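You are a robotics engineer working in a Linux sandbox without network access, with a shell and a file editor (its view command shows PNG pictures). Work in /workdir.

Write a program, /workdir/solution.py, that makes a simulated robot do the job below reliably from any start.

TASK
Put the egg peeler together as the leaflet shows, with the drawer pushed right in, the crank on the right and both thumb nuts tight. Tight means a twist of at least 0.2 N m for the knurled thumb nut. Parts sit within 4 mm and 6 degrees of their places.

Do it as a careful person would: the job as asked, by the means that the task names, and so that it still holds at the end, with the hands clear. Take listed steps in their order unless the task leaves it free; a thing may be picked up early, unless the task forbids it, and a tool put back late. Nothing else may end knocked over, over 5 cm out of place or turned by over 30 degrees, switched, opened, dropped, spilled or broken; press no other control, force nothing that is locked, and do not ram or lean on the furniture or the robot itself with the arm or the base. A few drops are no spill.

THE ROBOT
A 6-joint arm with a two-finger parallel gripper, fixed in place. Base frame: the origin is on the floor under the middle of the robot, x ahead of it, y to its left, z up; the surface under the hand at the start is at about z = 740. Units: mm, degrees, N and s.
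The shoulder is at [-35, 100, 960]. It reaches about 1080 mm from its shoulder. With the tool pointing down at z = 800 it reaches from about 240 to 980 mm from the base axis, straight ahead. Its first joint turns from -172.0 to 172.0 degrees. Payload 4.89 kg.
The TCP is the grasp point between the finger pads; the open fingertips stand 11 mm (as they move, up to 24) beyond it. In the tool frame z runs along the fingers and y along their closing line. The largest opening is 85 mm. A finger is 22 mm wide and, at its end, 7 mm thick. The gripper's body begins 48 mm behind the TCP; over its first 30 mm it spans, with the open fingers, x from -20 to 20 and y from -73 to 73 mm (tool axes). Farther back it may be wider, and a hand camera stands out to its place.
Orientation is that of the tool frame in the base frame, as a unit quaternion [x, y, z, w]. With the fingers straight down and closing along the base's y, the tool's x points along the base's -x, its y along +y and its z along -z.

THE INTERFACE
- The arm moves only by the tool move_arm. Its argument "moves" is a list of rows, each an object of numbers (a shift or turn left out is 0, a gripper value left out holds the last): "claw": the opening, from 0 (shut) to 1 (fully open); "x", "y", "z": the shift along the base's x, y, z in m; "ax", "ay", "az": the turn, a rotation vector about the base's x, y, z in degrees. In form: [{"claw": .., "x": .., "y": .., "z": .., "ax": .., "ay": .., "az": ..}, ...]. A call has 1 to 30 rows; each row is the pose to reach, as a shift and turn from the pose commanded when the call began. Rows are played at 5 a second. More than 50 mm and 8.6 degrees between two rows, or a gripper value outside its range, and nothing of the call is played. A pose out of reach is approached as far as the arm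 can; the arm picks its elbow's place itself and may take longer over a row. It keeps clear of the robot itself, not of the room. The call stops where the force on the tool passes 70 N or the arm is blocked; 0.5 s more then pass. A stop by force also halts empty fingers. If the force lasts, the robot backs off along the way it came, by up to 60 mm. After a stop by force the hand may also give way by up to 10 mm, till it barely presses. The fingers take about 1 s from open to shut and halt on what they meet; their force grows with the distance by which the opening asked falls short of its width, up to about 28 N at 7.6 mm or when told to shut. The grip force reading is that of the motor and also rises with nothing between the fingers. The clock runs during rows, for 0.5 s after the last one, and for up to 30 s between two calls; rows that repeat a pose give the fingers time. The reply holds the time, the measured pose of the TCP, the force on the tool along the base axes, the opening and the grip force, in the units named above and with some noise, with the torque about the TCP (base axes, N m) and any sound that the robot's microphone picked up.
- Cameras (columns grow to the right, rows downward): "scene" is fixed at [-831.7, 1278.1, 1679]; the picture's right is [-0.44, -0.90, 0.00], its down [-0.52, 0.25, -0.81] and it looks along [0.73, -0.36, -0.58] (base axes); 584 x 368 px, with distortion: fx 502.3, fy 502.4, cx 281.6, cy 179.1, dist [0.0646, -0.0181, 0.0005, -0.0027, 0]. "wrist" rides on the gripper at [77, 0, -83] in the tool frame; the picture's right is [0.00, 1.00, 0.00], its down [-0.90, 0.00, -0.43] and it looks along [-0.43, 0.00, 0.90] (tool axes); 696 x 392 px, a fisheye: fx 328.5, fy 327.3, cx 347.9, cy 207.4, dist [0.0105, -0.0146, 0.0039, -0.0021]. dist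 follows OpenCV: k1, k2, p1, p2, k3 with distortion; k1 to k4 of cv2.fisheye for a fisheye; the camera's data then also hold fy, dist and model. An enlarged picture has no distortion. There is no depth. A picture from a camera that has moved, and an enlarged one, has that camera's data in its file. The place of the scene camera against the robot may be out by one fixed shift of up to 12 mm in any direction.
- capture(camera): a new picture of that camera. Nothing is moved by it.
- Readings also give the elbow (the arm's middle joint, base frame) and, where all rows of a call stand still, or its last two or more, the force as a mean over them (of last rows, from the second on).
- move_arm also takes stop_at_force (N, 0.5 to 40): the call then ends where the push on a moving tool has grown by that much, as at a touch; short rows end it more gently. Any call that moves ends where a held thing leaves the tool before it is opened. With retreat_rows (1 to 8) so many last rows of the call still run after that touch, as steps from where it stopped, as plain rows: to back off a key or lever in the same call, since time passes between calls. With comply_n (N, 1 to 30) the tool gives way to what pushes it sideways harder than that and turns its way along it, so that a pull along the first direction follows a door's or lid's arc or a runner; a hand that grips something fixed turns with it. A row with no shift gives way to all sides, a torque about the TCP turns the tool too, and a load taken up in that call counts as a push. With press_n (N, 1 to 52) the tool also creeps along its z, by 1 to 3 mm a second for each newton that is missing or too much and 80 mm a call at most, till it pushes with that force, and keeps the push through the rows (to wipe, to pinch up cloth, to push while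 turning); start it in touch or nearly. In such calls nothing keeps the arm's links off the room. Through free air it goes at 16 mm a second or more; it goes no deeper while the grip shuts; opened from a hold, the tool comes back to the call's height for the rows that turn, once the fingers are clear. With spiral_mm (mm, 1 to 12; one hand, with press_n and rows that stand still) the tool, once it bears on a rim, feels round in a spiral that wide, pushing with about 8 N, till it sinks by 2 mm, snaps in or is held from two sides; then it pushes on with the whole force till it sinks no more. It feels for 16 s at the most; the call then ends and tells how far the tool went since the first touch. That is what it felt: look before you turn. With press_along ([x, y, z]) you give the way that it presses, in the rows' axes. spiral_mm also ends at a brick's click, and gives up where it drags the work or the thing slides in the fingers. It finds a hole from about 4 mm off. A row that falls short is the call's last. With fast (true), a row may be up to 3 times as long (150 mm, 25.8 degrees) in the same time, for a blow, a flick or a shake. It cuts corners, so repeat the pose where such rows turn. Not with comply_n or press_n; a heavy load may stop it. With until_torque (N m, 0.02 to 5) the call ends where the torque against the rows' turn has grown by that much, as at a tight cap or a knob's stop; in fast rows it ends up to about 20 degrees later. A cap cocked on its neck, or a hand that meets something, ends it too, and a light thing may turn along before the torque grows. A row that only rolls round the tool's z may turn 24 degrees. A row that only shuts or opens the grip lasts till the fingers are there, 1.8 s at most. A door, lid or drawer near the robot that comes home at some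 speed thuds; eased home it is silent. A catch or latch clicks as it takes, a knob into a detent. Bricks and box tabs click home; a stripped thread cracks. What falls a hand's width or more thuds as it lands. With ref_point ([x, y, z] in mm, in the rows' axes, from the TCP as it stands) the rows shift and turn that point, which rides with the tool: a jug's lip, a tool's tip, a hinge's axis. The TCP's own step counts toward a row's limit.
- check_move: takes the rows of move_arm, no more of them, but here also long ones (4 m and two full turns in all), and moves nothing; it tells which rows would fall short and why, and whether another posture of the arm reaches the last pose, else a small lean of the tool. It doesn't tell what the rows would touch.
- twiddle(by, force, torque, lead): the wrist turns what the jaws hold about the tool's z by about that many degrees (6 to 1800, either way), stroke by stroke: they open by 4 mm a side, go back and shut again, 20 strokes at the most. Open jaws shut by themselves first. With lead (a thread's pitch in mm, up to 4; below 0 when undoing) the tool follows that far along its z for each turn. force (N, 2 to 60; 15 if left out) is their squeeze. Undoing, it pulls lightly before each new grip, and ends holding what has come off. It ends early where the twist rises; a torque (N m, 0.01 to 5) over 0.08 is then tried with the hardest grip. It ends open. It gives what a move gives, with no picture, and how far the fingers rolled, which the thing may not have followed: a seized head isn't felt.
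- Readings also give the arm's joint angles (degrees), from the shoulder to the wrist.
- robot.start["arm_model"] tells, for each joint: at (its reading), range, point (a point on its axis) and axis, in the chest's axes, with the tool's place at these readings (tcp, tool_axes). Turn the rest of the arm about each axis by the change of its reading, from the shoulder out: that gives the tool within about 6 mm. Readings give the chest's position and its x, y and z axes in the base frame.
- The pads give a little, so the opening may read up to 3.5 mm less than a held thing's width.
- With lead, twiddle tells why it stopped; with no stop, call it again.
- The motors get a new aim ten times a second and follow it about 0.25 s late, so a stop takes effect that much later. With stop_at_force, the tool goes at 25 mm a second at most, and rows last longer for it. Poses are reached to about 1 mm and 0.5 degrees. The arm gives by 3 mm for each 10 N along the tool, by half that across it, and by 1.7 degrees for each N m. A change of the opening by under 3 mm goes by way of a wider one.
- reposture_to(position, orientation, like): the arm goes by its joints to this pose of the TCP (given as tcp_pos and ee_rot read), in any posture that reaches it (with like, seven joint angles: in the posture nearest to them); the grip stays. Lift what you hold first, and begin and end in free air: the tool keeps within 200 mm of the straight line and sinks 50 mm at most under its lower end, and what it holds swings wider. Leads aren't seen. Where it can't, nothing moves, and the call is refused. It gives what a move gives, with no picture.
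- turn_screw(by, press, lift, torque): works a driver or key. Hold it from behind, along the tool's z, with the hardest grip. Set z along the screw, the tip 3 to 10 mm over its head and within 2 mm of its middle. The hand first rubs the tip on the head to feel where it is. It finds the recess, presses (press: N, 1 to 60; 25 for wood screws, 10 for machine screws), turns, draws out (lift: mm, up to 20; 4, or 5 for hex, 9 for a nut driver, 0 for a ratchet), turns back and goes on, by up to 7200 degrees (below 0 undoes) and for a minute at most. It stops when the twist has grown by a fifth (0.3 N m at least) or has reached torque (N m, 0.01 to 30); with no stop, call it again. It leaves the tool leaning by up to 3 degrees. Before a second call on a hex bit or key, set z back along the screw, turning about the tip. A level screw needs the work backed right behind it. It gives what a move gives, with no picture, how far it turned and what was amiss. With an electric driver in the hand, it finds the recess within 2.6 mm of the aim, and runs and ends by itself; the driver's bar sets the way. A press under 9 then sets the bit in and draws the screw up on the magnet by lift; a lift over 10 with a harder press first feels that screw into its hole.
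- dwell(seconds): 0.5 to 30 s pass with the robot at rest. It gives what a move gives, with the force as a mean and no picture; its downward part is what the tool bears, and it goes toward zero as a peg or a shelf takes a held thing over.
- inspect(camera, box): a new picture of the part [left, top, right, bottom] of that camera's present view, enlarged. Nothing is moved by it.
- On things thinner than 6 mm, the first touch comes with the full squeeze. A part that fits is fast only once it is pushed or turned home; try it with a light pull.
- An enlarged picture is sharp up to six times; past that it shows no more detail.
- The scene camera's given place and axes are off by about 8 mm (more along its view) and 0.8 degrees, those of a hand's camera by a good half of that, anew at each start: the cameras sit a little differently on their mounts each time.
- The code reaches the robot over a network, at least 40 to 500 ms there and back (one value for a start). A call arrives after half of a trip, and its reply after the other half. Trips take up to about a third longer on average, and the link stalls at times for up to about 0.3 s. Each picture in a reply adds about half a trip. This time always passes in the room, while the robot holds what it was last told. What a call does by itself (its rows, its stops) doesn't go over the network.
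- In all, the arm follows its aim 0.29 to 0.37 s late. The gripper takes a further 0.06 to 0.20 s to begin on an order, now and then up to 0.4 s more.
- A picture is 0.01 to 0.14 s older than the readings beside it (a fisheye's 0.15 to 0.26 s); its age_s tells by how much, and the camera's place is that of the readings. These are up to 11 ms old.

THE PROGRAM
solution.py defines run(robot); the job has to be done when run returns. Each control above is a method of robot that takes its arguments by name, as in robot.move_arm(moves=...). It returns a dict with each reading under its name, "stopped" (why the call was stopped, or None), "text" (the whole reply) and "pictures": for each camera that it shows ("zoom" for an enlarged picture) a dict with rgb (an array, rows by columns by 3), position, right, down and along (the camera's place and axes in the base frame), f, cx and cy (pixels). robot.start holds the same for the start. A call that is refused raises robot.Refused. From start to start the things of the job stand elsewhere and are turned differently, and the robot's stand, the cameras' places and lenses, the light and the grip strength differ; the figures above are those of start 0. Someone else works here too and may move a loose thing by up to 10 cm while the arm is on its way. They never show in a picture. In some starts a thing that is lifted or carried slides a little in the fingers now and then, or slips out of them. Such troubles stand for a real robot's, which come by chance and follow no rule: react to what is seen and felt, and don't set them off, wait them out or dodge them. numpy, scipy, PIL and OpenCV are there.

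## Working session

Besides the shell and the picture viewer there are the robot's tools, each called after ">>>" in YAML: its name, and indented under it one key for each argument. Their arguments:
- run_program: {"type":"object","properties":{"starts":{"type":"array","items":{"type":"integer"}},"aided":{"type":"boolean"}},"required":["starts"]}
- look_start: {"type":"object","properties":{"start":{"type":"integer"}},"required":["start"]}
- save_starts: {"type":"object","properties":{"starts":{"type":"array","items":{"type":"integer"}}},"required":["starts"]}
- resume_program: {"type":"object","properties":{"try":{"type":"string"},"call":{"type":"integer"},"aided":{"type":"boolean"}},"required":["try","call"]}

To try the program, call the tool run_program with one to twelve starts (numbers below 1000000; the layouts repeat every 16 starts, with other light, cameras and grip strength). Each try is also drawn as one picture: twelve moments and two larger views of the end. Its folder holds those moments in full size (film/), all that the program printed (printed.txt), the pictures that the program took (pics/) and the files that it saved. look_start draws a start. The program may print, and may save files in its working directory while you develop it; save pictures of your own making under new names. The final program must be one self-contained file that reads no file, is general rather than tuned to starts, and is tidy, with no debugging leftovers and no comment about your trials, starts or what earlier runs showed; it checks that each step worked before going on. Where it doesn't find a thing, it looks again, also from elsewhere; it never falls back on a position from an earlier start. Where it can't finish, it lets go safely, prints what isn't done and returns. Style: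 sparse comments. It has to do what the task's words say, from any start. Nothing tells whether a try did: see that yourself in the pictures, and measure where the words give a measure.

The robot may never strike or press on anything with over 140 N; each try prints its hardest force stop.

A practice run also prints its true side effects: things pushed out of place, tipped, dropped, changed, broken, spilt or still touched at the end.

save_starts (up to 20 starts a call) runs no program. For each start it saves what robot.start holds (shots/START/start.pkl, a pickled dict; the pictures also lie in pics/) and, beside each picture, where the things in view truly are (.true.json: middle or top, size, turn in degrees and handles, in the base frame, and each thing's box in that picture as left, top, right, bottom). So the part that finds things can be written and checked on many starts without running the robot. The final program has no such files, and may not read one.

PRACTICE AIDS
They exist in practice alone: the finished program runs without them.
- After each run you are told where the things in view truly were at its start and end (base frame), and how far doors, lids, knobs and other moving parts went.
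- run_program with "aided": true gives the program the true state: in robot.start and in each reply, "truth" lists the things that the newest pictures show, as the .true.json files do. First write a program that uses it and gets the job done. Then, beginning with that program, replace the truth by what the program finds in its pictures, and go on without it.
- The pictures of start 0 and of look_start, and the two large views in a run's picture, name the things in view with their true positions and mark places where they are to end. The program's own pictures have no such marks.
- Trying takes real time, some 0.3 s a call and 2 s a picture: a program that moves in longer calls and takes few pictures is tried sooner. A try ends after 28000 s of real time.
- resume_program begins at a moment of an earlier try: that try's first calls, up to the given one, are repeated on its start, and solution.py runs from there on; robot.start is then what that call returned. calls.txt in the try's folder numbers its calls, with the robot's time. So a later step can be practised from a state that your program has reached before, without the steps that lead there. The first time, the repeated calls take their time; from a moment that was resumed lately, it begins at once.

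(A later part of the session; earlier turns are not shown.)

View /workdir/runs/042_start156/film.png

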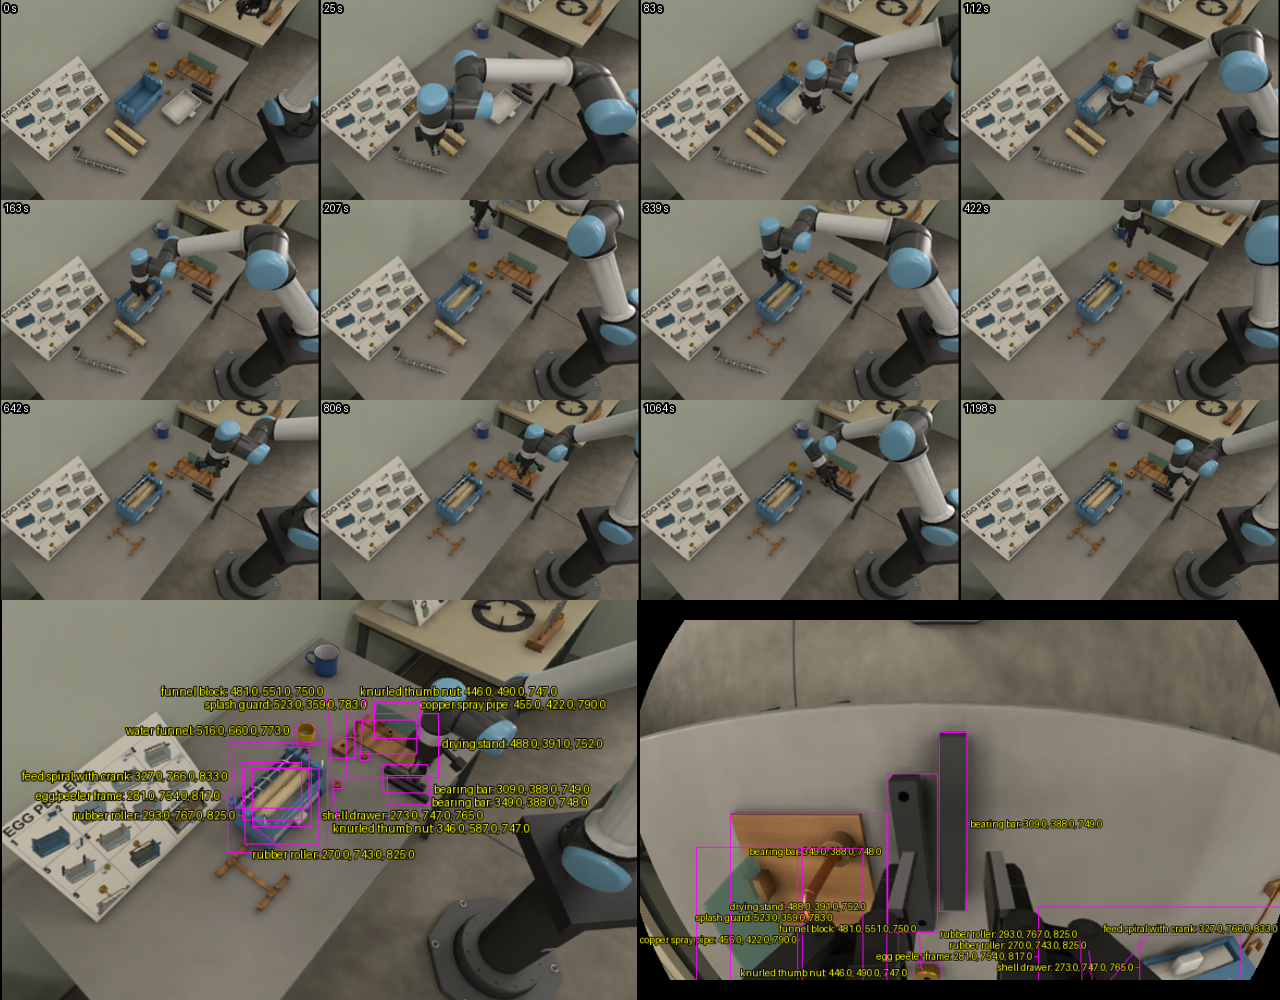

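```bash
cd /workdir && cat src/i_hand.py src/j_job.py
```

```text
# ---------------------------------------------------------------- picking, carrying and seating

PLAY_IN_HAND = {SPIRAL: (2, 2, 2, 4, 2, 3), PIPE: (0.5, 0.2, 0.7, 0.4, 1, 2), DRAWER: (2, 0.3, 1.5, 1, 0.5, 0.3),
                FUNNEL: (0.7, 0.2, 1, 0.3, 1, 0), NUT: (0.7, 0.1, 0.3, 0, 1, 0), ROLLER: (2, 0.1, 2, 0, 3, 0.1)}
SPINDLES = {PIPE: Z, SPIRAL: X}
TOLERANCE = 3.6


class Hand:
    def __init__(self, bench):
        self.bench, self.arm, self.held = bench, bench.arm, None

    def pinches(self, width):
        return max(width - 4.5, 1.5) < self.arm.gap < width + 3.5

    def hang(self, *targets):
        """How far the hand, its wrist or what it holds reach under the tool: now, upright or at a target."""
        depths = [24.0]
        for T in (self.arm.aim, *targets):
            depths += [T[2, 3] - lowest(T, MAX_GAP), T[2, 3] - self.arm.wrist_balls(T)[:, 2].min() + WRIST_RADIUS]
            for t in (T, upright(T) if lean(T) > STEEP else T) if self.held else ():
                depths.append(T[2, 3] - footprint(self.held.shape, t @ self.held.T)[:, 2].min() + self.held.slack)
        return max(depths)

    def cruise(self, *targets):
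        """The tool's level at which it passes over everything."""
        return self.bench.top + 22 + self.hang(*targets)

    def travel(self, target, **options):
        self.arm.travel(self.arm.within_reach(target), self.cruise(target), rest=2, **options)

    def nudge(self, shift, force):
        """Shifts the tool slowly along the frame's axes; returns whether it met that force."""
        return self.arm.move(pose(*self.bench.F[:3, :3] @ shift) @ self.arm.aim, step=0.35, stop_at_force=force)

    def spot(self, part):
        """Measures the part in a close picture."""
        (shape, T), others = part, self.bench.things(part)
        view, turns = self.arm.look(footprint(shape, T, 15)), bool(KINDS[shape].period or lean(T) > 20)
        level, axes = levelled(shape, T)
        guess = scan(level, axes, [view], (8, 8, 0, 0, 0, 4 * turns), (1, 1, 1, 1, 1, 0.5), others)
        fit = refine(level, guess, [view], (3, 3, 0, 3 * (shape is SPIRAL), 0, 2 * turns), others)
        note('spot', shape.name, fit, untwist(inv(axes) @ fit.T), view=view, draw=[(shape, fit.T @ level.local)])  #dev
        if fit.support < (0.35 if shape is SPIRAL else 0.42 if part.fallen else 0.55):
            part.fallen = True
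            raise Trouble(f'the {shape.name} is not where it was')
        part.T = fit.T @ level.local

    def pick(self, transfer):
        arm, part, grip = self.arm, transfer.part, transfer.grip
        symmetry = inv(part.T) @ transfer.source
        self.travel(transfer.source @ grip.T @ pose(z=-100), gap=grip.width + PICK_PLAY)
        self.spot(part)
        part.T = part.T @ symmetry
        goal = part.T @ grip.T
        arm.go(goal @ pose(z=-65), rest=0)
        stopped = arm.move(goal, step=5, stop_at_force=5)
        note('descend', stopped, untwist(inv(goal) @ arm.T), arm.force)  #dev
        tips = rectangle((-8, 8), (-arm.gap / 2 - 4, arm.gap / 2 + 4)) + tip_length(arm.gap) * Z
        part.bumps = np.vstack([part.bumps, np.insert(apply(arm.T, tips), 3, 0, axis=1)])
        if stopped:
            if (inv(goal) @ arm.T)[2, 3] < -3:
                raise Trouble(f'the fingers met something above the {part.shape.name}')
            arm.go(arm.aim @ pose(z=-1.5))
        arm.grip(0)
        note('grip', arm.gap, grip.width, arm.reading['finger_force'], arm.force)  #dev
        if not self.pinches(grip.width):
            raise Trouble(f'the fingers missed the {part.shape.name}')
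        self.held = Held(part, grip)
        self.held.pinch = twist(untwist(inv(arm.T) @ goal) * [1, 0, 1, 0, 1, 0]) @ self.held.pinch
        self.bench.loose.remove(part)
        bottom, top = arm.aim, raised(arm.aim, 30)
        if arm.move(top, step=5, stop_at_force=14, rest=3) and arm.move(top, step=2, stop_at_force=14, rest=3):
            arm.move(bottom, step=2, stop_at_force=20)
            self.bench.loose.append(part)
            self.let_go()
            raise Trouble(f'the {part.shape.name} does not come up')
        part.bumps = part.bumps[:0]
        note('lifted', arm.gap, arm.force, arm.torque)  #dev
        self.check_hold()

    def check_hold(self):
        """In free air: a part that hangs askew is taken back to where it lay, and let go once it bears there."""
        arm, held = self.arm, self.held
        if self.pinches(held.grip.width):
            return
        note('askew', arm.gap, held.grip.width, arm.force)  #dev
        if arm.grip(0) < 1.5:
            raise Trouble(f'the {held.shape.name} is not in the fingers')
        back = held.tool_for(held.part.T)
        if norm((arm.aim - back)[:2, 3]) > 10:
            arm.travel(arm.within_reach(raised(back, 100)), self.cruise(back) + 70)
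        arm.move(back, step=5, stop_at_force=6)
        note('eased down', untwist(inv(back) @ arm.T), arm.gap, arm.force)  #dev
        self.bench.astray.append(Part(held.shape, held.part.T, True))
        self.let_go()
        raise Trouble(f'the {held.shape.name} hung askew in the fingers')

    def drag(self, part, shift):
        """Slides a flat part over the table under the fingertips."""
        arm, points, gap = self.arm, self.bench.obstacles(part, False), 40
        top = part.centre + (tip_length(gap) + 2) * Z
        poses = [tool(top, heading(part.T) + turn) for turn in (90, -90, 0, 180)]
        poses = [T for T in poses if all(map(arm.reaches, (raised(T, 50), shift @ T)))]
        if not poses:
            raise Trouble(f'the {part.shape.name} is out of reach')
        T = max(poses, key=lambda T: min(12, *(clearance(t, gap, points, 0) for t in (T, shift @ T))))
        self.travel(raised(T, 50), gap=gap)
        if arm.move(raised(T, 8), step=5, stop_at_force=5) or not arm.move(raised(T, -6), step=0.7, stop_at_force=5):
            raise Trouble(f'the fingers did not come to rest on the {part.shape.name}')
        note('pressed', arm.force, untwist(inv(T) @ arm.T))  #dev
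        arm.move(shift @ arm.aim, step=3, press_n=6)
        arm.lose_aim()
        note('dragged', arm.force, untwist(inv(T) @ arm.T))  #dev
        arm.go(raised(arm.aim, 50), step=15)
        part.T = shift @ part.T

    def let_go(self):
        arm, width = self.arm, max(self.held.grip.width, self.arm.gap - 1)
        self.held = None
        arm.grip(width + RELEASE_PLAY)
        arm.go(arm.within_reach(arm.aim @ pose(z=-70)), step=20)

    def measure_held(self, view):
        """Updates how the part lies in the fingers, where it may have slid."""
        self.check_hold()
        held, shape = self.held, self.held.shape
        play = PLAY_IN_HAND.get(shape, (1, 0.1, 0.4, 0.2, 1, 0.1))
        slide = np.array([1, 0, held.grip.width > 10, 0, held.grip.width > 10 and shape is not DRAWER, 0])
        if held.slack:
            play, slide = (0, 0.1, 0, 0.2, 0, 0.1), np.zeros(6)
        if held.part.fallen:
            play = np.maximum(play, slide * [2, 0, 2, 0, 3, 0] + [0, 0, 0, 1.5, 0, 0])
        start = view.hand @ held.pinch
        fits = [refine(held, start, [view], play)]
        may_have_spun = shape in SPINDLES and fits[0].support < 0.8
        for angle in range(-24, 25, 1 if shape is PIPE else 3) if may_have_spun else (0,):
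            spun = start @ twist(np.r_[0, 0, 0, angle * held.local[:3, :3] @ SPINDLES.get(shape, Z)])
            slid = scan(held, spun, [view], slide * [10, 0, 12, 0, 14, 0], [1] * 6)
            fits.append(refine(held, slid, [view], np.maximum(play, 2.5 * slide)))

        def merit(fit):
            return fit.count * (fit.support - 0.4 + 0.07 * (fit is fits[0]) - 0.005 * norm(untwist(inv(start) @ fit.T)))
        fit = max(fits, key=merit)
        note('held', shape.name, fits[0], untwist(inv(start) @ fits[0].T), *([] if fit is fits[0] else ['SLID', fit, untwist(inv(start) @ fit.T)]), view=view, draw=[(held, fit.T)])  #dev
        if fit.support > 0.3:
            held.pinch = inv(view.hand) @ fit.T

    def present(self, seat, height):
        """Carries the part over its seat and checks on both it and the frame."""
        arm, bench, held = self.arm, self.bench, self.held
        for measured in (False, True):
            self.travel(held.tool_for(bench.F @ pose(-0.4 * seat[0, 3], 0, height) @ seat))
            view = arm.look(whole=held.shape is not DRAWER)
            self.measure_held(view)
            others = [*bench.built()[1:], (held.shape, view.hand @ held.T)]
            fit = refine(FRAME, bench.F, [view], (2, 2, 0, 0, 0, 0.5), others)
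            note('frame', fit, untwist(inv(bench.F) @ fit.T), view=view, draw=[(FRAME, fit.T)], others=others)  #dev
            shift = norm(untwist(inv(bench.F) @ fit.T)[[0, 1, 5]] * [1, 1, 2])
            if measured or fit.count < 60 or fit.support > 0.5 and shift < (4 if lean(arm.aim) > STEEP else 1.8):
                return
            if not bench.follow_frame(bench.F, self.hang()):
                raise Trouble('the frame is not where it was')

    def lower(self, P, entry, tip=(0, 0, 0), tolerance=0.15):
        """Lowers the part to P, circling lightly where it bears; its tip meets its guides entry mm above P.

        Returns whether it went in.
        """
        arm, held = self.arm, self.held
        goal, target, point = held.tool_for(P), apply(P, tip), apply(held.T, tip)
        clear = max(entry, self.bench.top - target[2]) + held.slack + 14
        while clear > entry + held.slack + 14 and arm.posture(raised(goal, clear))[2] < 8:
            clear -= 4
        arm.square_up(raised(goal, clear), tolerance)
        seated, weight, moment = arm.aim.copy(), arm.force, arm.torque
        seated[:3, 3] = target - arm.T[:3, :3] @ point

        def offset():
            return apply(arm.T, point) - target

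        def sink(level, step, force):
            stopped = arm.move(pose(*centre, level) @ seated, step=step, stop_at_force=force, rest=3)
            note('sunk', bool(stopped), offset(), untwist(inv(P) @ arm.T @ held.T)[3:], arm.force - weight, (arm.torque - moment) @ arm.T[:3, :3])  #dev
            return bool(stopped) or (arm.force - weight)[2] > 2 or abs((arm.torque - moment) @ arm.T[:3, 1]) > 0.09

        centre, radii = np.zeros(2), [1.3, 2.0, 2.7, 1.6, 2.3, 3.0]
        arm.go(raised(seated, clear), rest=0)
        blocked, deep, rim = sink(entry + held.slack + 4, 5, 4), 0, -np.inf
        for _ in range(40):
            if offset()[2] < 1.5 or deep >= 3:
                break
            inside = offset()[2] < entry - 5
            rim = max(rim, offset()[2]) if blocked and not inside else -np.inf
            push = (arm.force - weight)[:2]
            if inside and norm(push) > 2.5:
                centre, deep = centre + 0.2 * push, deep + 0.5 * blocked
            elif blocked:
                if not radii:
                    break
                radius, level, deep = radii.pop(0), max(offset()[2] - 1.2, rim - 3), deep + inside
                angles = np.linspace(0, 360, int(5.5 * radius) + 1)
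                circle = [pose(*radius * direction(angle)[:2], level) @ seated for angle in angles]
                caught = arm.move(*circle, pose(z=level) @ seated, stop_at_force=7, rest=0)
                centre = offset()[:2] if caught else np.zeros(2)
                note('circled', radius, bool(caught), offset())  #dev
            depth = 3 if blocked and not inside else 14 if inside else 7
            blocked = sink(max(offset()[2] - depth, rim - 5.5, -1.5), 2.5 if inside else 1, 6 if inside else 3)
        if offset()[2] < np.clip(entry - 5, 1.5, entry / 2 + held.slack):
            return True
        arm.move(raised(arm.aim, clear - offset()[2]), step=5, stop_at_force=14)
        return False

    def set_down(self, P):
        """Puts the held part on the table or back on its rest; failing that, on what it meets there."""
        arm, held, part = self.arm, self.held, self.held.part
        self.travel(raised(held.tool_for(P), self.bench.top - P[2, 3] + 30))
        self.measure_held(arm.look(whole=True))
        above = raised(held.tool_for(P), 32)
        P = arm.within_reach(above) @ inv(above) @ P
        if self.lower(P, 16 if part.shape in (PIPE, GUARD, FUNNEL) else 10, tolerance=0.4):
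            part.T = held.tool_for(P) @ held.T
        else:
            arm.move(raised(held.tool_for(P), -2), step=2, stop_at_force=3)
            part.T, part.fallen = arm.T @ held.T, True
        self.bench.loose.append(part)
        self.let_go()

    def confirm(self, shape, seat, seen):
        """Checks in pictures from two sides that the part sits in the frame; returns its measured seat."""
        arm, bench = self.arm, self.bench
        P, others, views = bench.F @ seat, bench.built(), []
        centre, box = apply(P, shape.points.mean(0)), footprint(shape, P, 12)
        yaw, turn = tool_angles(arm.aim)[0], 40 if shape is DRAWER else 70
        if lean(arm.aim) < STEEP and norm(arm.aim[:3, 3] - centre) < 220:
            arm.go(arm.within_reach(raised(arm.aim, 40)), rest=2)
            views.append(arm.look(box))
        else:
            yaw = heading(bench.F) + 90 if shape is DRAWER else arm.outward(centre)
        for side in sorted((yaw + turn, yaw - turn), key=lambda side: abs(wrap(side - arm.outward(centre)))):
            T = arm.viewpoint(centre, 230, side, 10, bench.top + 91) if len(views) < 2 else None
            if T is not None:
                self.travel(T, gap=MAX_GAP)
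                views.append(arm.look(box))
        guesses = [P @ pose(roll=roll) for roll in range(-30, 31, 6)] if shape is SPIRAL else [P]
        guess = max(guesses, key=lambda T: refine(shape, T, views, (1, 0.5, 0.5, 2, 0, 0), others, (1.0,)).support)
        fit = refine(shape, guess, views, (3, 3, 3, 2, 2, 2), others, (3, 2, 1.2, 0.7, 0.4, 0.3))
        if fit.support < 0.7 and shape not in (SPIRAL, DRAWER):
            other = settle(shape, guess, views, others)
            note('  settled', fit, other, untwist(inv(P) @ other.T))  #dev
            fit = other if other.support > fit.support + 0.12 else fit
        note('confirm', shape.name, fit, untwist(inv(P) @ fit.T), deviation(shape, fit.T, P), view=views[0], draw=[(shape, fit.T)], others=others)  #dev
        note('  second', view=views[-1], draw=[(shape, fit.T)], others=others)  #dev
        least = 0.3 if shape in (SPIRAL, DRAWER) else 0.45 if seen else 0.6
        if fit.support < least or deviation(shape, fit.T, P) > TOLERANCE:
            raise Trouble(f'the {shape.name} does not sit in its place')
        return inv(bench.F) @ fit.T


# ---------------------------------------------------------------- the leaflet's steps

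BAR_TOP, NUT_LOOSE, FUNNEL_SEAT = WALL_TOP + 16, STUD_TOP - 8.8, WALL_TOP + 73.5
BAR_PLAY, ATTEMPTS = 0.6, 7
TIGHT = (0.3,) * 4 + (0.24,) * 4  # N m, call by call: a weak grip slips before the higher twist


def on_its_way(shape, T, home):
    """Whether a part at T is at home, or only has to be pushed or screwed there."""
< truncated lines 271-340 >
... in options if option[1] > 1]
        if not options:
            raise Trouble('the frame cannot be turned')
        _, count, slack, tight = max(options, key=lambda option: option[0])
        note('turn', sense, count - 1, len(path), tool_angles(slack), slack[:3, 3])  #dev
        arm.travel(raised(bench.F @ slack, 60), self.hand.cruise(), gap=MAX_GAP)
        if arm.move(bench.F @ slack, step=5, stop_at_force=6):
            raise Trouble('the fingers met the frame')
        arm.go(*(F @ tight for F in frames[:count]), step=8, turn=2.5)
        end = frames[count - 1]
        arm.go(end @ slack, turn=4)
        arm.go(raised(end @ slack, 60), step=15)
        if not bench.follow_frame(end):
            raise Trouble('the frame is not where it was turned to')

    def make_room(self):
        for _ in range(16):
            plan = FramePlan(self.bench)
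            note('plan', plan.cost, [int(s) for s, _ in plan.path], [p.shape.name for p in plan.aside])  #dev
            if plan.aside and not plan.aside[0].stubborn:
                if not self.put_aside(self.way_aside(plan.aside[0], [self.bench.F, *(F for _, F in plan.path)])):
                    plan.aside[0].stubborn = 30.0
            elif plan.path:
                self.turn_frame(plan.path)
            else:
                return

    def clear_about(self, transfer, plan):
        """Puts aside a part that is in the way of the transfer; returns whether there was one."""
        bench, part = self.bench, transfer.part
        loose, options = bench.loose, []
        for other in loose:
            if other is not part and norm(other.centre - part.centre) < 250 and bench.free_places(other, [bench.F]):
                bench.loose = [p for p in loose if p is not other]
                options.append((plan(part).cost + 5 * (other.shape in (PIPE, FUNNEL)), other))
        bench.loose = loose
        cost, other = min(options, key=lambda option: option[0], default=(np.inf, None))
        note('clear', transfer.cost, cost, other.shape.name if other else '', len(options))  #dev
        return cost < transfer.cost - 3 and self.put_aside(self.way_aside(other), np.clip(transfer.cost - cost, 12, 35))

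    def take(self, shape, seats, lift, grips=None):
        """Picks up the handiest part of that shape; seats are (pose in the frame, cost). Returns the seat."""
        bench = self.bench
        targets = [(bench.F @ seat, cost) for seat, cost in seats]

        def by_table(part):
            return part.fallen and (shape in (DRAWER, NUT) or shape is BAR and lean(part.T) > 45)

        def plan(part):
            return self.way_aside(part) if by_table(part) else Transfer(bench, part, targets, lift, grips)
        for moves in range(6):
            transfer = min(map(plan, bench.of(shape)), key=lambda t: t.cost + 5 * by_table(t.part))
            part = transfer.part
            if by_table(part):
                if self.put_aside(transfer, 15) or self.clear_about(transfer, plan) or self.put_aside(transfer, 40):
                    continue
                break
            if transfer.cost > (8 if part.fallen else 4) and moves < (3 if part.fallen else 1):
                if part.fallen and self.clear_about(transfer, plan):
                    continue
                if shape is GUARD and lean(part.T) > 68 and self.slide_out(transfer, plan):
                    continue
                if self.put_aside(self.way_aside(part), min(transfer.cost - 2.5, 15)):
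                    continue
            note('take', shape.name, transfer.cost, *([] if transfer.cost == np.inf else [transfer.grip.pitch, tool_angles(transfer.source @ transfer.grip.T), tool_angles(transfer.target @ transfer.grip.T)]))  #dev
            if transfer.cost > (60 if part.fallen else 1000):
                break
            self.hand.pick(transfer)
            return inv(bench.F) @ transfer.target
        raise Trouble(f'the {shape.name} is out of reach')

    def insert(self, seat, entry, tip=(0, 0, 0), tolerance=0.15):
        for _ in range(1 if self.hand.held.slack else 3):
            self.hand.present(seat, entry + 70)
            if self.hand.lower(self.bench.F @ seat, entry, tip, tolerance):
                return
        raise Trouble(f'the {self.hand.held.shape.name} does not go in')

    def drawer(self, home):
        self.make_room()
        arm, bench, hand = self.arm, self.bench, self.hand
        seat = self.take(DRAWER, [(pose(0, -130, 3) @ home, 0)], 60)

        def at(y, z):
            return bench.F @ pose(0, y, FLOOR + z) @ inv(hand.held.T)
        points, gap = bench.obstacles(), hand.held.grip.width + RELEASE_PLAY
        for height in (3.3, 4.5, 2.2):
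            hand.present(seat, 110)
            y = next((y for y in range(-40, -90, -2) if clearance(at(y, 0), gap, points, 0) > 4), -62)
            arm.go(arm.within_reach(at(-134, 110)), at(-134, 60), rest=0)
            if not arm.move(at(-134, height), step=5, stop_at_force=5):
                arm.move(at(y, height), step=4, stop_at_force=5)
            note('drawer in', y, untwist(inv(bench.F) @ arm.T @ hand.held.T), arm.force)  #dev
            if (inv(bench.F) @ arm.T @ hand.held.T)[1, 3] > y - 12:
                break
            arm.go(raised(at(-134, 0), arm.aim[2, 3] - at(0, 0)[2, 3]), step=10)
        else:
            raise Trouble('the shell drawer does not go in')
        arm.move(raised(arm.aim, -height - 1), step=1, stop_at_force=2)
        hand.held = None
        arm.grip(gap)
        arm.move(raised(arm.aim, 30), step=10, stop_at_force=6)
        arm.go(bench.F @ pose(0, -25) @ inv(bench.F) @ raised(arm.aim, 20))
        return pose(0, y - 12, FLOOR)

    def push_drawer(self, left):
        arm, y = self.arm, left[1, 3]

        def pusher(y, z=0):
            return self.bench.F @ tool((0, y - 92, 8 + z), 90, 10) @ pose(z=-tip_length(0))
        arm.travel(pusher(y - 12, 60), self.hand.cruise(), gap=0)
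        if arm.move(pusher(y - 12), step=5, stop_at_force=5):
            raise Trouble('the fingers met something before the drawer')
        for force in (5, 7, 9):
            if (inv(pusher(0)) @ arm.T)[0, 3] > 6:
                arm.move(pusher(-5), step=4, stop_at_force=force + 1, rest=0)
            arm.move(pusher(4), step=0.8, stop_at_force=force)
            note('drawer pushed', untwist(inv(pusher(0)) @ arm.T), arm.force)  #dev
            short = (inv(pusher(0)) @ arm.T)[0, 3]
            if short < 1.5:
                break
        arm.go(self.bench.F @ pose(0, -15) @ inv(self.bench.F) @ arm.aim, step=15)
        arm.go(arm.within_reach(self.bench.F @ pose(0, -15, 70) @ inv(self.bench.F) @ arm.aim), step=15)
        if short > 3:
            raise Trouble('the shell drawer does not go right in')

    def roller(self, home):
        seats = [(raised(home, dz) @ flip, 0.05 * dz) for dz in (0, 14, 17, 20, 23) for flip in FLIPS]
        seat = self.take(ROLLER, seats, 70)
        self.insert(seat, WALL_TOP + 3.8 - seat[2, 3])
        self.hand.let_go()
        return home

    def spiral(self, home):
        seat = self.take(SPIRAL, [(home @ pose(roll=roll), 0) for roll in range(-120, 121, 10)], 50)
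        self.insert(seat, WALL_TOP - SPIRAL_SLOT)
        self.hand.let_go()
        return home

    def bar(self, home):
        """Both bars go against the same side of their posts, so that their holes match the pipe's legs."""
        seat = self.take(BAR, [(pose(-BAR_PLAY) @ home @ flip, 0) for flip in FLIPS], 50)
        self.insert(seat, STUD_TOP - WALL_TOP, apply(inv(seat), seat[:3, 3] - POST_Y * Y), 0.2)
        for reach in (3.5, 2):
            self.hand.nudge(reach * X, 3)
            note('nudged', (inv(self.bench.F) @ self.arm.T @ self.hand.held.T - seat)[:3, 3], self.arm.force @ self.bench.F[:3, :3])  #dev
        self.hand.let_go()
        return home

    def nut(self, home):
        loose = raised(home, NUT_LOOSE - BAR_TOP)
        seat = self.take(NUT, [(loose @ turn, 0) for turn in ALL_ROUND], 30, GRIPS[NUT][:1])
        self.insert(seat, STUD_TOP - NUT_LOOSE, tolerance=1.0)
        self.hand.let_go()
        return loose

    def tighten(self, left):
        arm, bench, grip = self.arm, self.bench, GRIPS[NUT][0]
        level, gap = np.clip(left[2, 3], BAR_TOP, NUT_LOOSE), grip.width + RELEASE_PLAY
        nut = Part(NUT, bench.F @ pose(np.sign(left[0, 3]) * POST_X, -POST_Y, level))
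        transfer = Transfer(bench, nut, [(nut.T @ turn, 0) for turn in ALL_ROUND], 30, [grip])
        if transfer.cost == np.inf:
            raise Trouble('the thumb nut is out of reach')
        start = transfer.target @ grip.T
        self.hand.travel(raised(start, 30), gap=gap)
        if arm.move(start, step=4, stop_at_force=5):
            raise Trouble('the fingers met the thumb nut')
        for torque in TIGHT:
            reply = arm.call('twiddle', by=1800, torque=torque, lead=1.0, force=20)
            arm.lose_aim()
            note('twiddle', untwist(inv(start) @ arm.T)[:3], lean(arm.T), reply['text'].split('chest axes')[1][50:])  #dev
            if reply['stopped']:
                break
            level = max(BAR_TOP, level - reply['fingers rolled'] / 400)
            arm.go(raised(start, level - (inv(bench.F) @ nut.T)[2, 3]), gap=gap, free=True)
        arm.grip(gap + RELEASE_PLAY)
        arm.go(arm.within_reach(raised(arm.aim, 50)), step=20)
        why = reply['stopped'] or 'it goes on turning'
        reached = re.search(r'at about ([\d.]+) N m', why)
        if 'torque asked for' not in why and not (reached and float(reached[1]) >= TIGHT[-1]):
            raise Trouble(f'the thumb nut is not tight: {why}')

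    def guard(self, home):
        """A guard held across its height is only started in its slots, tilted to keep the wrist off the table."""
        starts = [(raised(home, dz) @ pose(roll=-5), 0.1 * dz - 1.5) for dz in (18, 20, 22)]
        seat = self.take(GUARD, [(T @ flip, cost) for T, cost in [(home, 0), *starts] for flip in FLIPS], 80)
        self.insert(seat, WALL_TOP - seat[2, 3])
        if seat[2, 3] < GUARD_SEAT + 1 and not self.hand.nudge(-10 * Z, 8):
            raise Trouble('the splash guard does not bear on its seat')
        self.hand.let_go()
        return home

    def pipe(self, home):
        seat = self.take(PIPE, [(home @ flip, 0) for flip in FLIPS], 50)
        self.insert(seat, BAR_TOP - WALL_TOP, tolerance=0.12)
        short = (inv(self.bench.F @ home) @ self.arm.T @ self.hand.held.T)[2, 3]
        if short > 2:
            self.hand.nudge(-(short + 4) * Z, 15)
        self.hand.let_go()
        return home

    def funnel(self, home):
        """The pipe may lean in its holes; it is stood upright by the funnel."""
        off = apply(dict(self.bench.fitted)[PIPE], HUB_TOP * Z)[1]
        seat = self.take(FUNNEL, [(pose(y=off) @ home @ turn, 0) for turn in ALL_ROUND], 35)
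        self.insert(seat, WALL_TOP + HUB_TOP - FUNNEL_SEAT, tolerance=1.0)
        if abs(off) > 1.5:
            self.hand.nudge(-off * Y, 4)
        self.hand.let_go()
        return home

    def withdraw(self):
        """Puts back what is held, or notes where it was lost, and takes the empty hand up."""
        arm, hand = self.arm, self.hand
        arm.lose_aim()
        if hand.held and hand.pinches(hand.held.grip.width):
            hand.set_down(hand.held.part.T)
        elif hand.held:
            self.bench.astray.append(Part(hand.held.shape, arm.T @ hand.held.T, True))
            hand.held = None
        if arm.reading['finger_force'] > 5 and arm.gap > 1.5:
            arm.grip(arm.gap + RELEASE_PLAY)
        arm.move(arm.within_reach(arm.aim @ pose(z=-70)), step=15, stop_at_force=15)
        if lean(arm.aim) > STEEP:
            hand.travel(upright(raised(arm.aim, max(0.0, hand.cruise() - arm.aim[2, 3]))))

    def steps(self):
        """Each step's name, part, seat, and the ways to place the part and to finish."""
        return [('drawer', DRAWER, pose(0, 0.2, FLOOR), self.drawer, self.push_drawer),
                ('front roller', ROLLER, pose(0, -ROLLER_Y, ROLLER_SLOT + 3.8), self.roller),
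                ('back roller', ROLLER, pose(0, ROLLER_Y, ROLLER_SLOT + 3.8), self.roller),
                ('feed spiral', SPIRAL, pose(0, SPIRAL_Y, SPIRAL_SLOT + 3.5, roll=90), self.spiral),
                ('left bar', BAR, pose(BAR_PLAY - POST_X, 0, WALL_TOP, 90), self.bar),
                ('right bar', BAR, pose(BAR_PLAY + POST_X, 0, WALL_TOP, 90), self.bar),
                ('left nut', NUT, pose(-POST_X, -POST_Y, BAR_TOP), self.nut, self.tighten),
                ('right nut', NUT, pose(POST_X, -POST_Y, BAR_TOP), self.nut, self.tighten),
                ('splash guard', GUARD, pose(0, GUARD_Y, GUARD_SEAT), self.guard),
                ('spray pipe', PIPE, pose(BAR_PLAY, 0, WALL_TOP), self.pipe),
                ('funnel', FUNNEL, pose(BAR_PLAY, 0, FUNNEL_SEAT), self.funnel)]

    def persist(self, name, shape, home, place, finish=None):
        """Does a step; after any trouble it looks anew and goes on from what it finds. Returns whether it worked."""
        bench, left = self.bench, None
        for attempt in range(ATTEMPTS):
            try:
                if attempt:
                    self.withdraw()
                if not bench.calibrated:
                    bench.survey(set(bench.missing))
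                elif attempt or not bench.of(shape):
                    bench.survey({shape})
                note('STEP', name)  #dev
                seen = [part for part in bench.of(shape) if on_its_way(shape, inv(bench.F) @ part.T, home)]
                for part in seen:
                    bench.loose.remove(part)
                    left = inv(bench.F) @ part.T
                if left is None or not bench.lost(shape):
                    left = None
                    if not bench.of(shape):
                        print(f'{name}: the part is not to be seen')
                        return False
                    left = place(home)
                if finish:
                    finish(left)
                seat = self.hand.confirm(shape, home, bool(seen))
                bench.book(shape, seat if shape is PIPE else home)
                return True
            except (Trouble, ValueError, cv2.error) as trouble:
                note('TROUBLE', trouble, '' if isinstance(trouble, Trouble) else traceback.format_exc())  #dev
                print(f'{name}: {trouble}')
                if left is not None and not any(part.shape is shape for part in bench.astray):
                    bench.astray.append(Part(shape, bench.F @ left, True))
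        return False


def run(robot):
    job = Job(robot)
    steps = job.steps()
    while steps and job.persist(*steps[0]):
        steps.pop(0)
    for _ in range(3):
        try:
            job.withdraw()
            break
        except Trouble as trouble:
            print(trouble)
    print('Not done: ' + ', '.join(step[0] for step in steps) if steps else 'The egg peeler is put together.')
```

```bash
cd /workdir && ls runs/042_start156/pics | grep png | tail -90 | tr '\n' ' '; sed -n 195,300p runs/042_start156/calls.txt | tr '\n' ';'; echo; cat t42.py; cat t39.py; cat x/res143.py
```

```text
258_wrist.png 260_wrist.png 262_wrist.png 265_wrist.png 267_wrist.png 269_wrist.png 271_zoom.png 273_zoom.png 275_zoom.png 279_zoom.png 281_zoom.png 283_zoom.png 285_zoom.png 289_zoom.png 291_zoom.png 293_zoom.png 295_zoom.png 298_zoom.png 303_wrist.png 305_wrist.png 307_wrist.png 309_wrist.png 311_wrist.png 313_wrist.png 315_wrist.png 317_wrist.png 319_wrist.png 321_wrist.png 324_zoom.png 326_zoom.png 328_zoom.png 332_zoom.png 334_zoom.png 336_zoom.png 338_zoom.png 341_zoom.png 346_wrist.png 348_wrist.png 350_wrist.png 352_wrist.png 354_wrist.png 356_wrist.png 358_wrist.png 360_wrist.png 362_wrist.png 364_wrist.png 366_zoom.png 369_zoom.png 371_zoom.png 374_zoom.png 376_zoom.png 379_zoom.png 381_zoom.png 383_zoom.png 388_wrist.png 390_wrist.png 392_wrist.png 395_wrist.png 397_wrist.png 399_wrist.png 401_wrist.png 403_wrist.png 405_wrist.png 407_wrist.png 409_zoom.png 411_zoom.png 413_zoom.png 417_zoom.png 419_zoom.png 421_zoom.png 423_zoom.png 425_zoom.png 432_wrist.png 434_wrist.png 436_wrist.png 438_wrist.png 440_wrist.png 442_wrist.png 444_wrist.png 446_wrist.png 448_wrist.png 450_wrist.png 452_zoom.png 454_zoom.png 456_zoom.png 460_zoom.png 462_zoom.png 464_zoom.png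 466_zoom.png 468_zoom.png 195 445.1 s inspect;196 449.5 s move_arm;197 449.6 s inspect;198 485.4 s move_arm;199 487.6 s move_arm;200 487.7 s inspect;201 492.5 s move_arm;202 492.6 s inspect;203 495.2 s move_arm;204 495.4 s inspect;205 499.8 s move_arm;206 499.9 s inspect;207 523.7 s move_arm;208 523.9 s inspect;209 524.9 s move_arm;210 528.1 s move_arm;211 531.9 s move_arm;212 534.6 s move_arm;213 534.7 s capture;214 537.1 s move_arm;215 537.2 s capture;216 539.6 s move_arm;217 539.7 s capture;218 541.7 s move_arm;219 541.9 s capture;220 544.3 s move_arm;221 544.4 s capture;222 546.8 s move_arm;223 546.9 s capture;224 549.1 s move_arm;225 549.2 s capture;226 551.8 s move_arm;227 552.0 s capture;228 554.5 s move_arm;229 554.7 s capture;230 557.3 s move_arm;231 557.4 s capture;232 563.4 s move_arm;233 563.5 s inspect;234 568.0 s move_arm;235 568.1 s inspect;236 572.5 s move_arm;237 572.6 s inspect;238 608.5 s move_arm;239 610.6 s move_arm;240 610.8 s inspect;241 615.8 s move_arm;242 615.9 s inspect;243 618.5 s move_arm;244 618.6 s inspect;245 623.1 s move_arm;246 623.2 s inspect;247 641.6 s move_arm;248 643.9 s move_arm;249 644.0 s inspect;250 649.0 s move_arm;251 649.2 s inspect;252 651.8 s move_arm;253 651.9 s inspect;254 656.3 s move_arm;255 656.4 s inspect;256 680.9 s move_arm;257 681.0 s inspect;258 682.0 s move_arm;259 685.3 s move_arm;260 689.0 s move_arm;261 692.6 s move_arm;262 692.7 s capture;263 695.1 s move_arm;264 695.2 s capture;265 697.6 s move_arm;266 697.7 s capture;267 699.9 s move_arm;268 700.1 s capture;269 702.5 s move_arm;270 702.6 s capture;271 705.0 s move_arm;272 705.1 s capture;273 707.3 s move_arm;274 707.4 s capture;275 710.0 s move_arm;276 710.2 s capture;277 712.8 s move_arm;278 712.9 s capture;279 715.5 s move_arm;280 715.6 s capture;281 720.4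 s move_arm;282 720.5 s inspect;283 725.0 s move_arm;284 725.1 s inspect;285 729.5 s move_arm;286 729.7 s inspect;287 765.5 s move_arm;288 767.6 s move_arm;289 767.7 s inspect;290 772.5 s move_arm;291 772.7 s inspect;292 775.3 s move_arm;293 775.4 s inspect;294 779.8 s move_arm;295 780.0 s inspect;296 806.0 s move_arm;297 806.2 s inspect;298 807.2 s move_arm;299 810.5 s move_arm;300 814.2 s move_arm;
import t39
from t39 import *
import dev
t39.d='runs/037_start136/pics/'
w0 = [load(n, 6) for n in (2,4,7,9,11,14,16,18,21,23)]
v0 = [load(n) for n in (27,30,32,35,37)]
c = np.array([650,400,740.])
rough = Survey(w0, 740, c).frame(Grid([c], 620, 3))
fit = calibrate(rough, v0[2::-1]+v0[3:], w0)
print(fit.support, fit.count, untwist(fit.T), untwist(fit.mount))
M = fit.mount
w1 = [load(n, 6, M) for n in (72,74,76,78,81,83,85,87,90,92)]
v1 = [load(n, 85, M) for n in (104,106,108,111,113)]
rough = Survey(w1, 740, c).frame(Grid([c], 620, 3))
f = calibrate(rough, v1[2::-1]+v1[3:], w1); print('cal', f.support, f.count, untwist(f.T), untwist(f.mount))
ims=[]
for ns in ((63,65,68),(95,97,100)):
    v2 = [load(n, 85, M) for n in ns]
    T = f.T.copy(); T[2,3] = fit.T[2,3]
    g = refine(FRAME, T, v2, (5,5,0,0,0,3)); print('at true', g.support, g.count, untwist(g.T))
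    ims += [dev.draw(v, [(FRAME, g.T)]) for v in v2]
    rng = np.random.default_rng(0)
    for k in range(14):
        d = rng.uniform(-1,1,3)*[15,15,10]
        T = scan(FRAME, g.T@pose(d[0],d[1],0,d[2]), v2, (30, 30, 0, 0, 0, 12), (2, 2, 1, 1, 1, 1.5))
        h = refine(FRAME, T, v2, (5,5,0,0,0,3)); print(d, untwist(inv(g.T)@T)[[0,1,5]], round(h.support,2), untwist(inv(g.T)@h.T)[[0,1,5]])
dev.mont(ims,'v/a.png',3,1)
import json, cv2, numpy as np, glob, sys
from final import *
np.set_printoptions(precision=2, suppress=True, linewidth=200)
d='runs/039_start143/pics/'
def load(n, gap=85, mount=np.eye(4)):
    f = glob.glob(d+f'{n:03d}_[wz]*.json')[0]
    p = json.load(open(f)); p['rgb'] = cv2.imread(f[:-4]+'png')[..., ::-1].copy()
    v = View(p)
    return View(p, (v.given @ inv(CAMERA))[:3,3], gap, mount)
if __name__ == '__main__':
    w0 = [load(n, 6) for n in (2,4,7,9,11,14,16,18,21,23)]
    v0 = [load(n) for n in (27,30,32,35,37)]
    fit = calibrate(pose(361,650,740,119), v0[2::-1]+v0[3:], w0)
    print(fit.support, fit.count, untwist(fit.T), untwist(fit.mount))
    M = fit.mount
    w1 = [load(n, 6, M) for n in (84,86,88,91,93,95,97,100,102,104)]
    v1 = [load(n, 85, M) for n in (115,117,120,122,124)]
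    c = np.array([400,600,740.])
    rough = Survey(w1, 740, c).frame(Grid([c], 620, 3)); print('rough', untwist(rough))
    for v in v1:
        f = place_frame(rough, v); print(' place', f.support, f.count, untwist(f.T))
    T = pose(360,772,fit.T[2,3],53)
    T = scan(FRAME, T, v1, (6,6,0,0,0,2),(1,1,1,1,1,0.5))
    f = refine(FRAME, T, v1, (5,5,0,0,0,3)); print('true', f.support, f.count, untwist(f.T))
    for v in v1 + w1:
        g = refine(FRAME, f.T, [v], (0,)*6, spreads=(0.3,)); print('  ', round(g.support,2), g.count)
    f = calibrate(rough, v1[2::-1]+v1[3:], w1); print('cal', f.support, f.count, untwist(f.T), f.mount is not None and untwist(f.mount))


def run(robot):
    spy = _Spy(robot)
    try:
        st = pickle.load(open('/workdir/shots/143/start.pkl', 'rb'))
        spy.start = dict(robot.start); spy.start['pictures'] = st['pictures']; spy.start['arm_model'] = st['arm_model']
        job = Job(spy)
        job.arm.mount = twist(np.array([1.15,0.54,7.55,-0.46,0.23,0.17]))
        job.bench.F, job.bench.calibrated = pose(306.73,686.75,738.33,37.46), True
        job.hand.held = Held(Part(DRAWER, pose(114.5,543.5,738.33,-49) @ pose(0,11)), upright_grips((0, -70.75, 21), (0,), 24.5, 12, (0,), 2)[0])
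        note('gap', job.arm.gap, robot.start['finger_force'])
        try:
            job.hand.check_hold()
        except Trouble as t:
            note('T', t)
        job.withdraw()
        print(job.persist(*job.steps()[0]))
        job.withdraw()
    except Exception:
        note('CRASH', traceback.format_exc())
        print(traceback.format_exc()[-300:])
    pickle.dump(_log, open('log.pkl', 'wb'))
```

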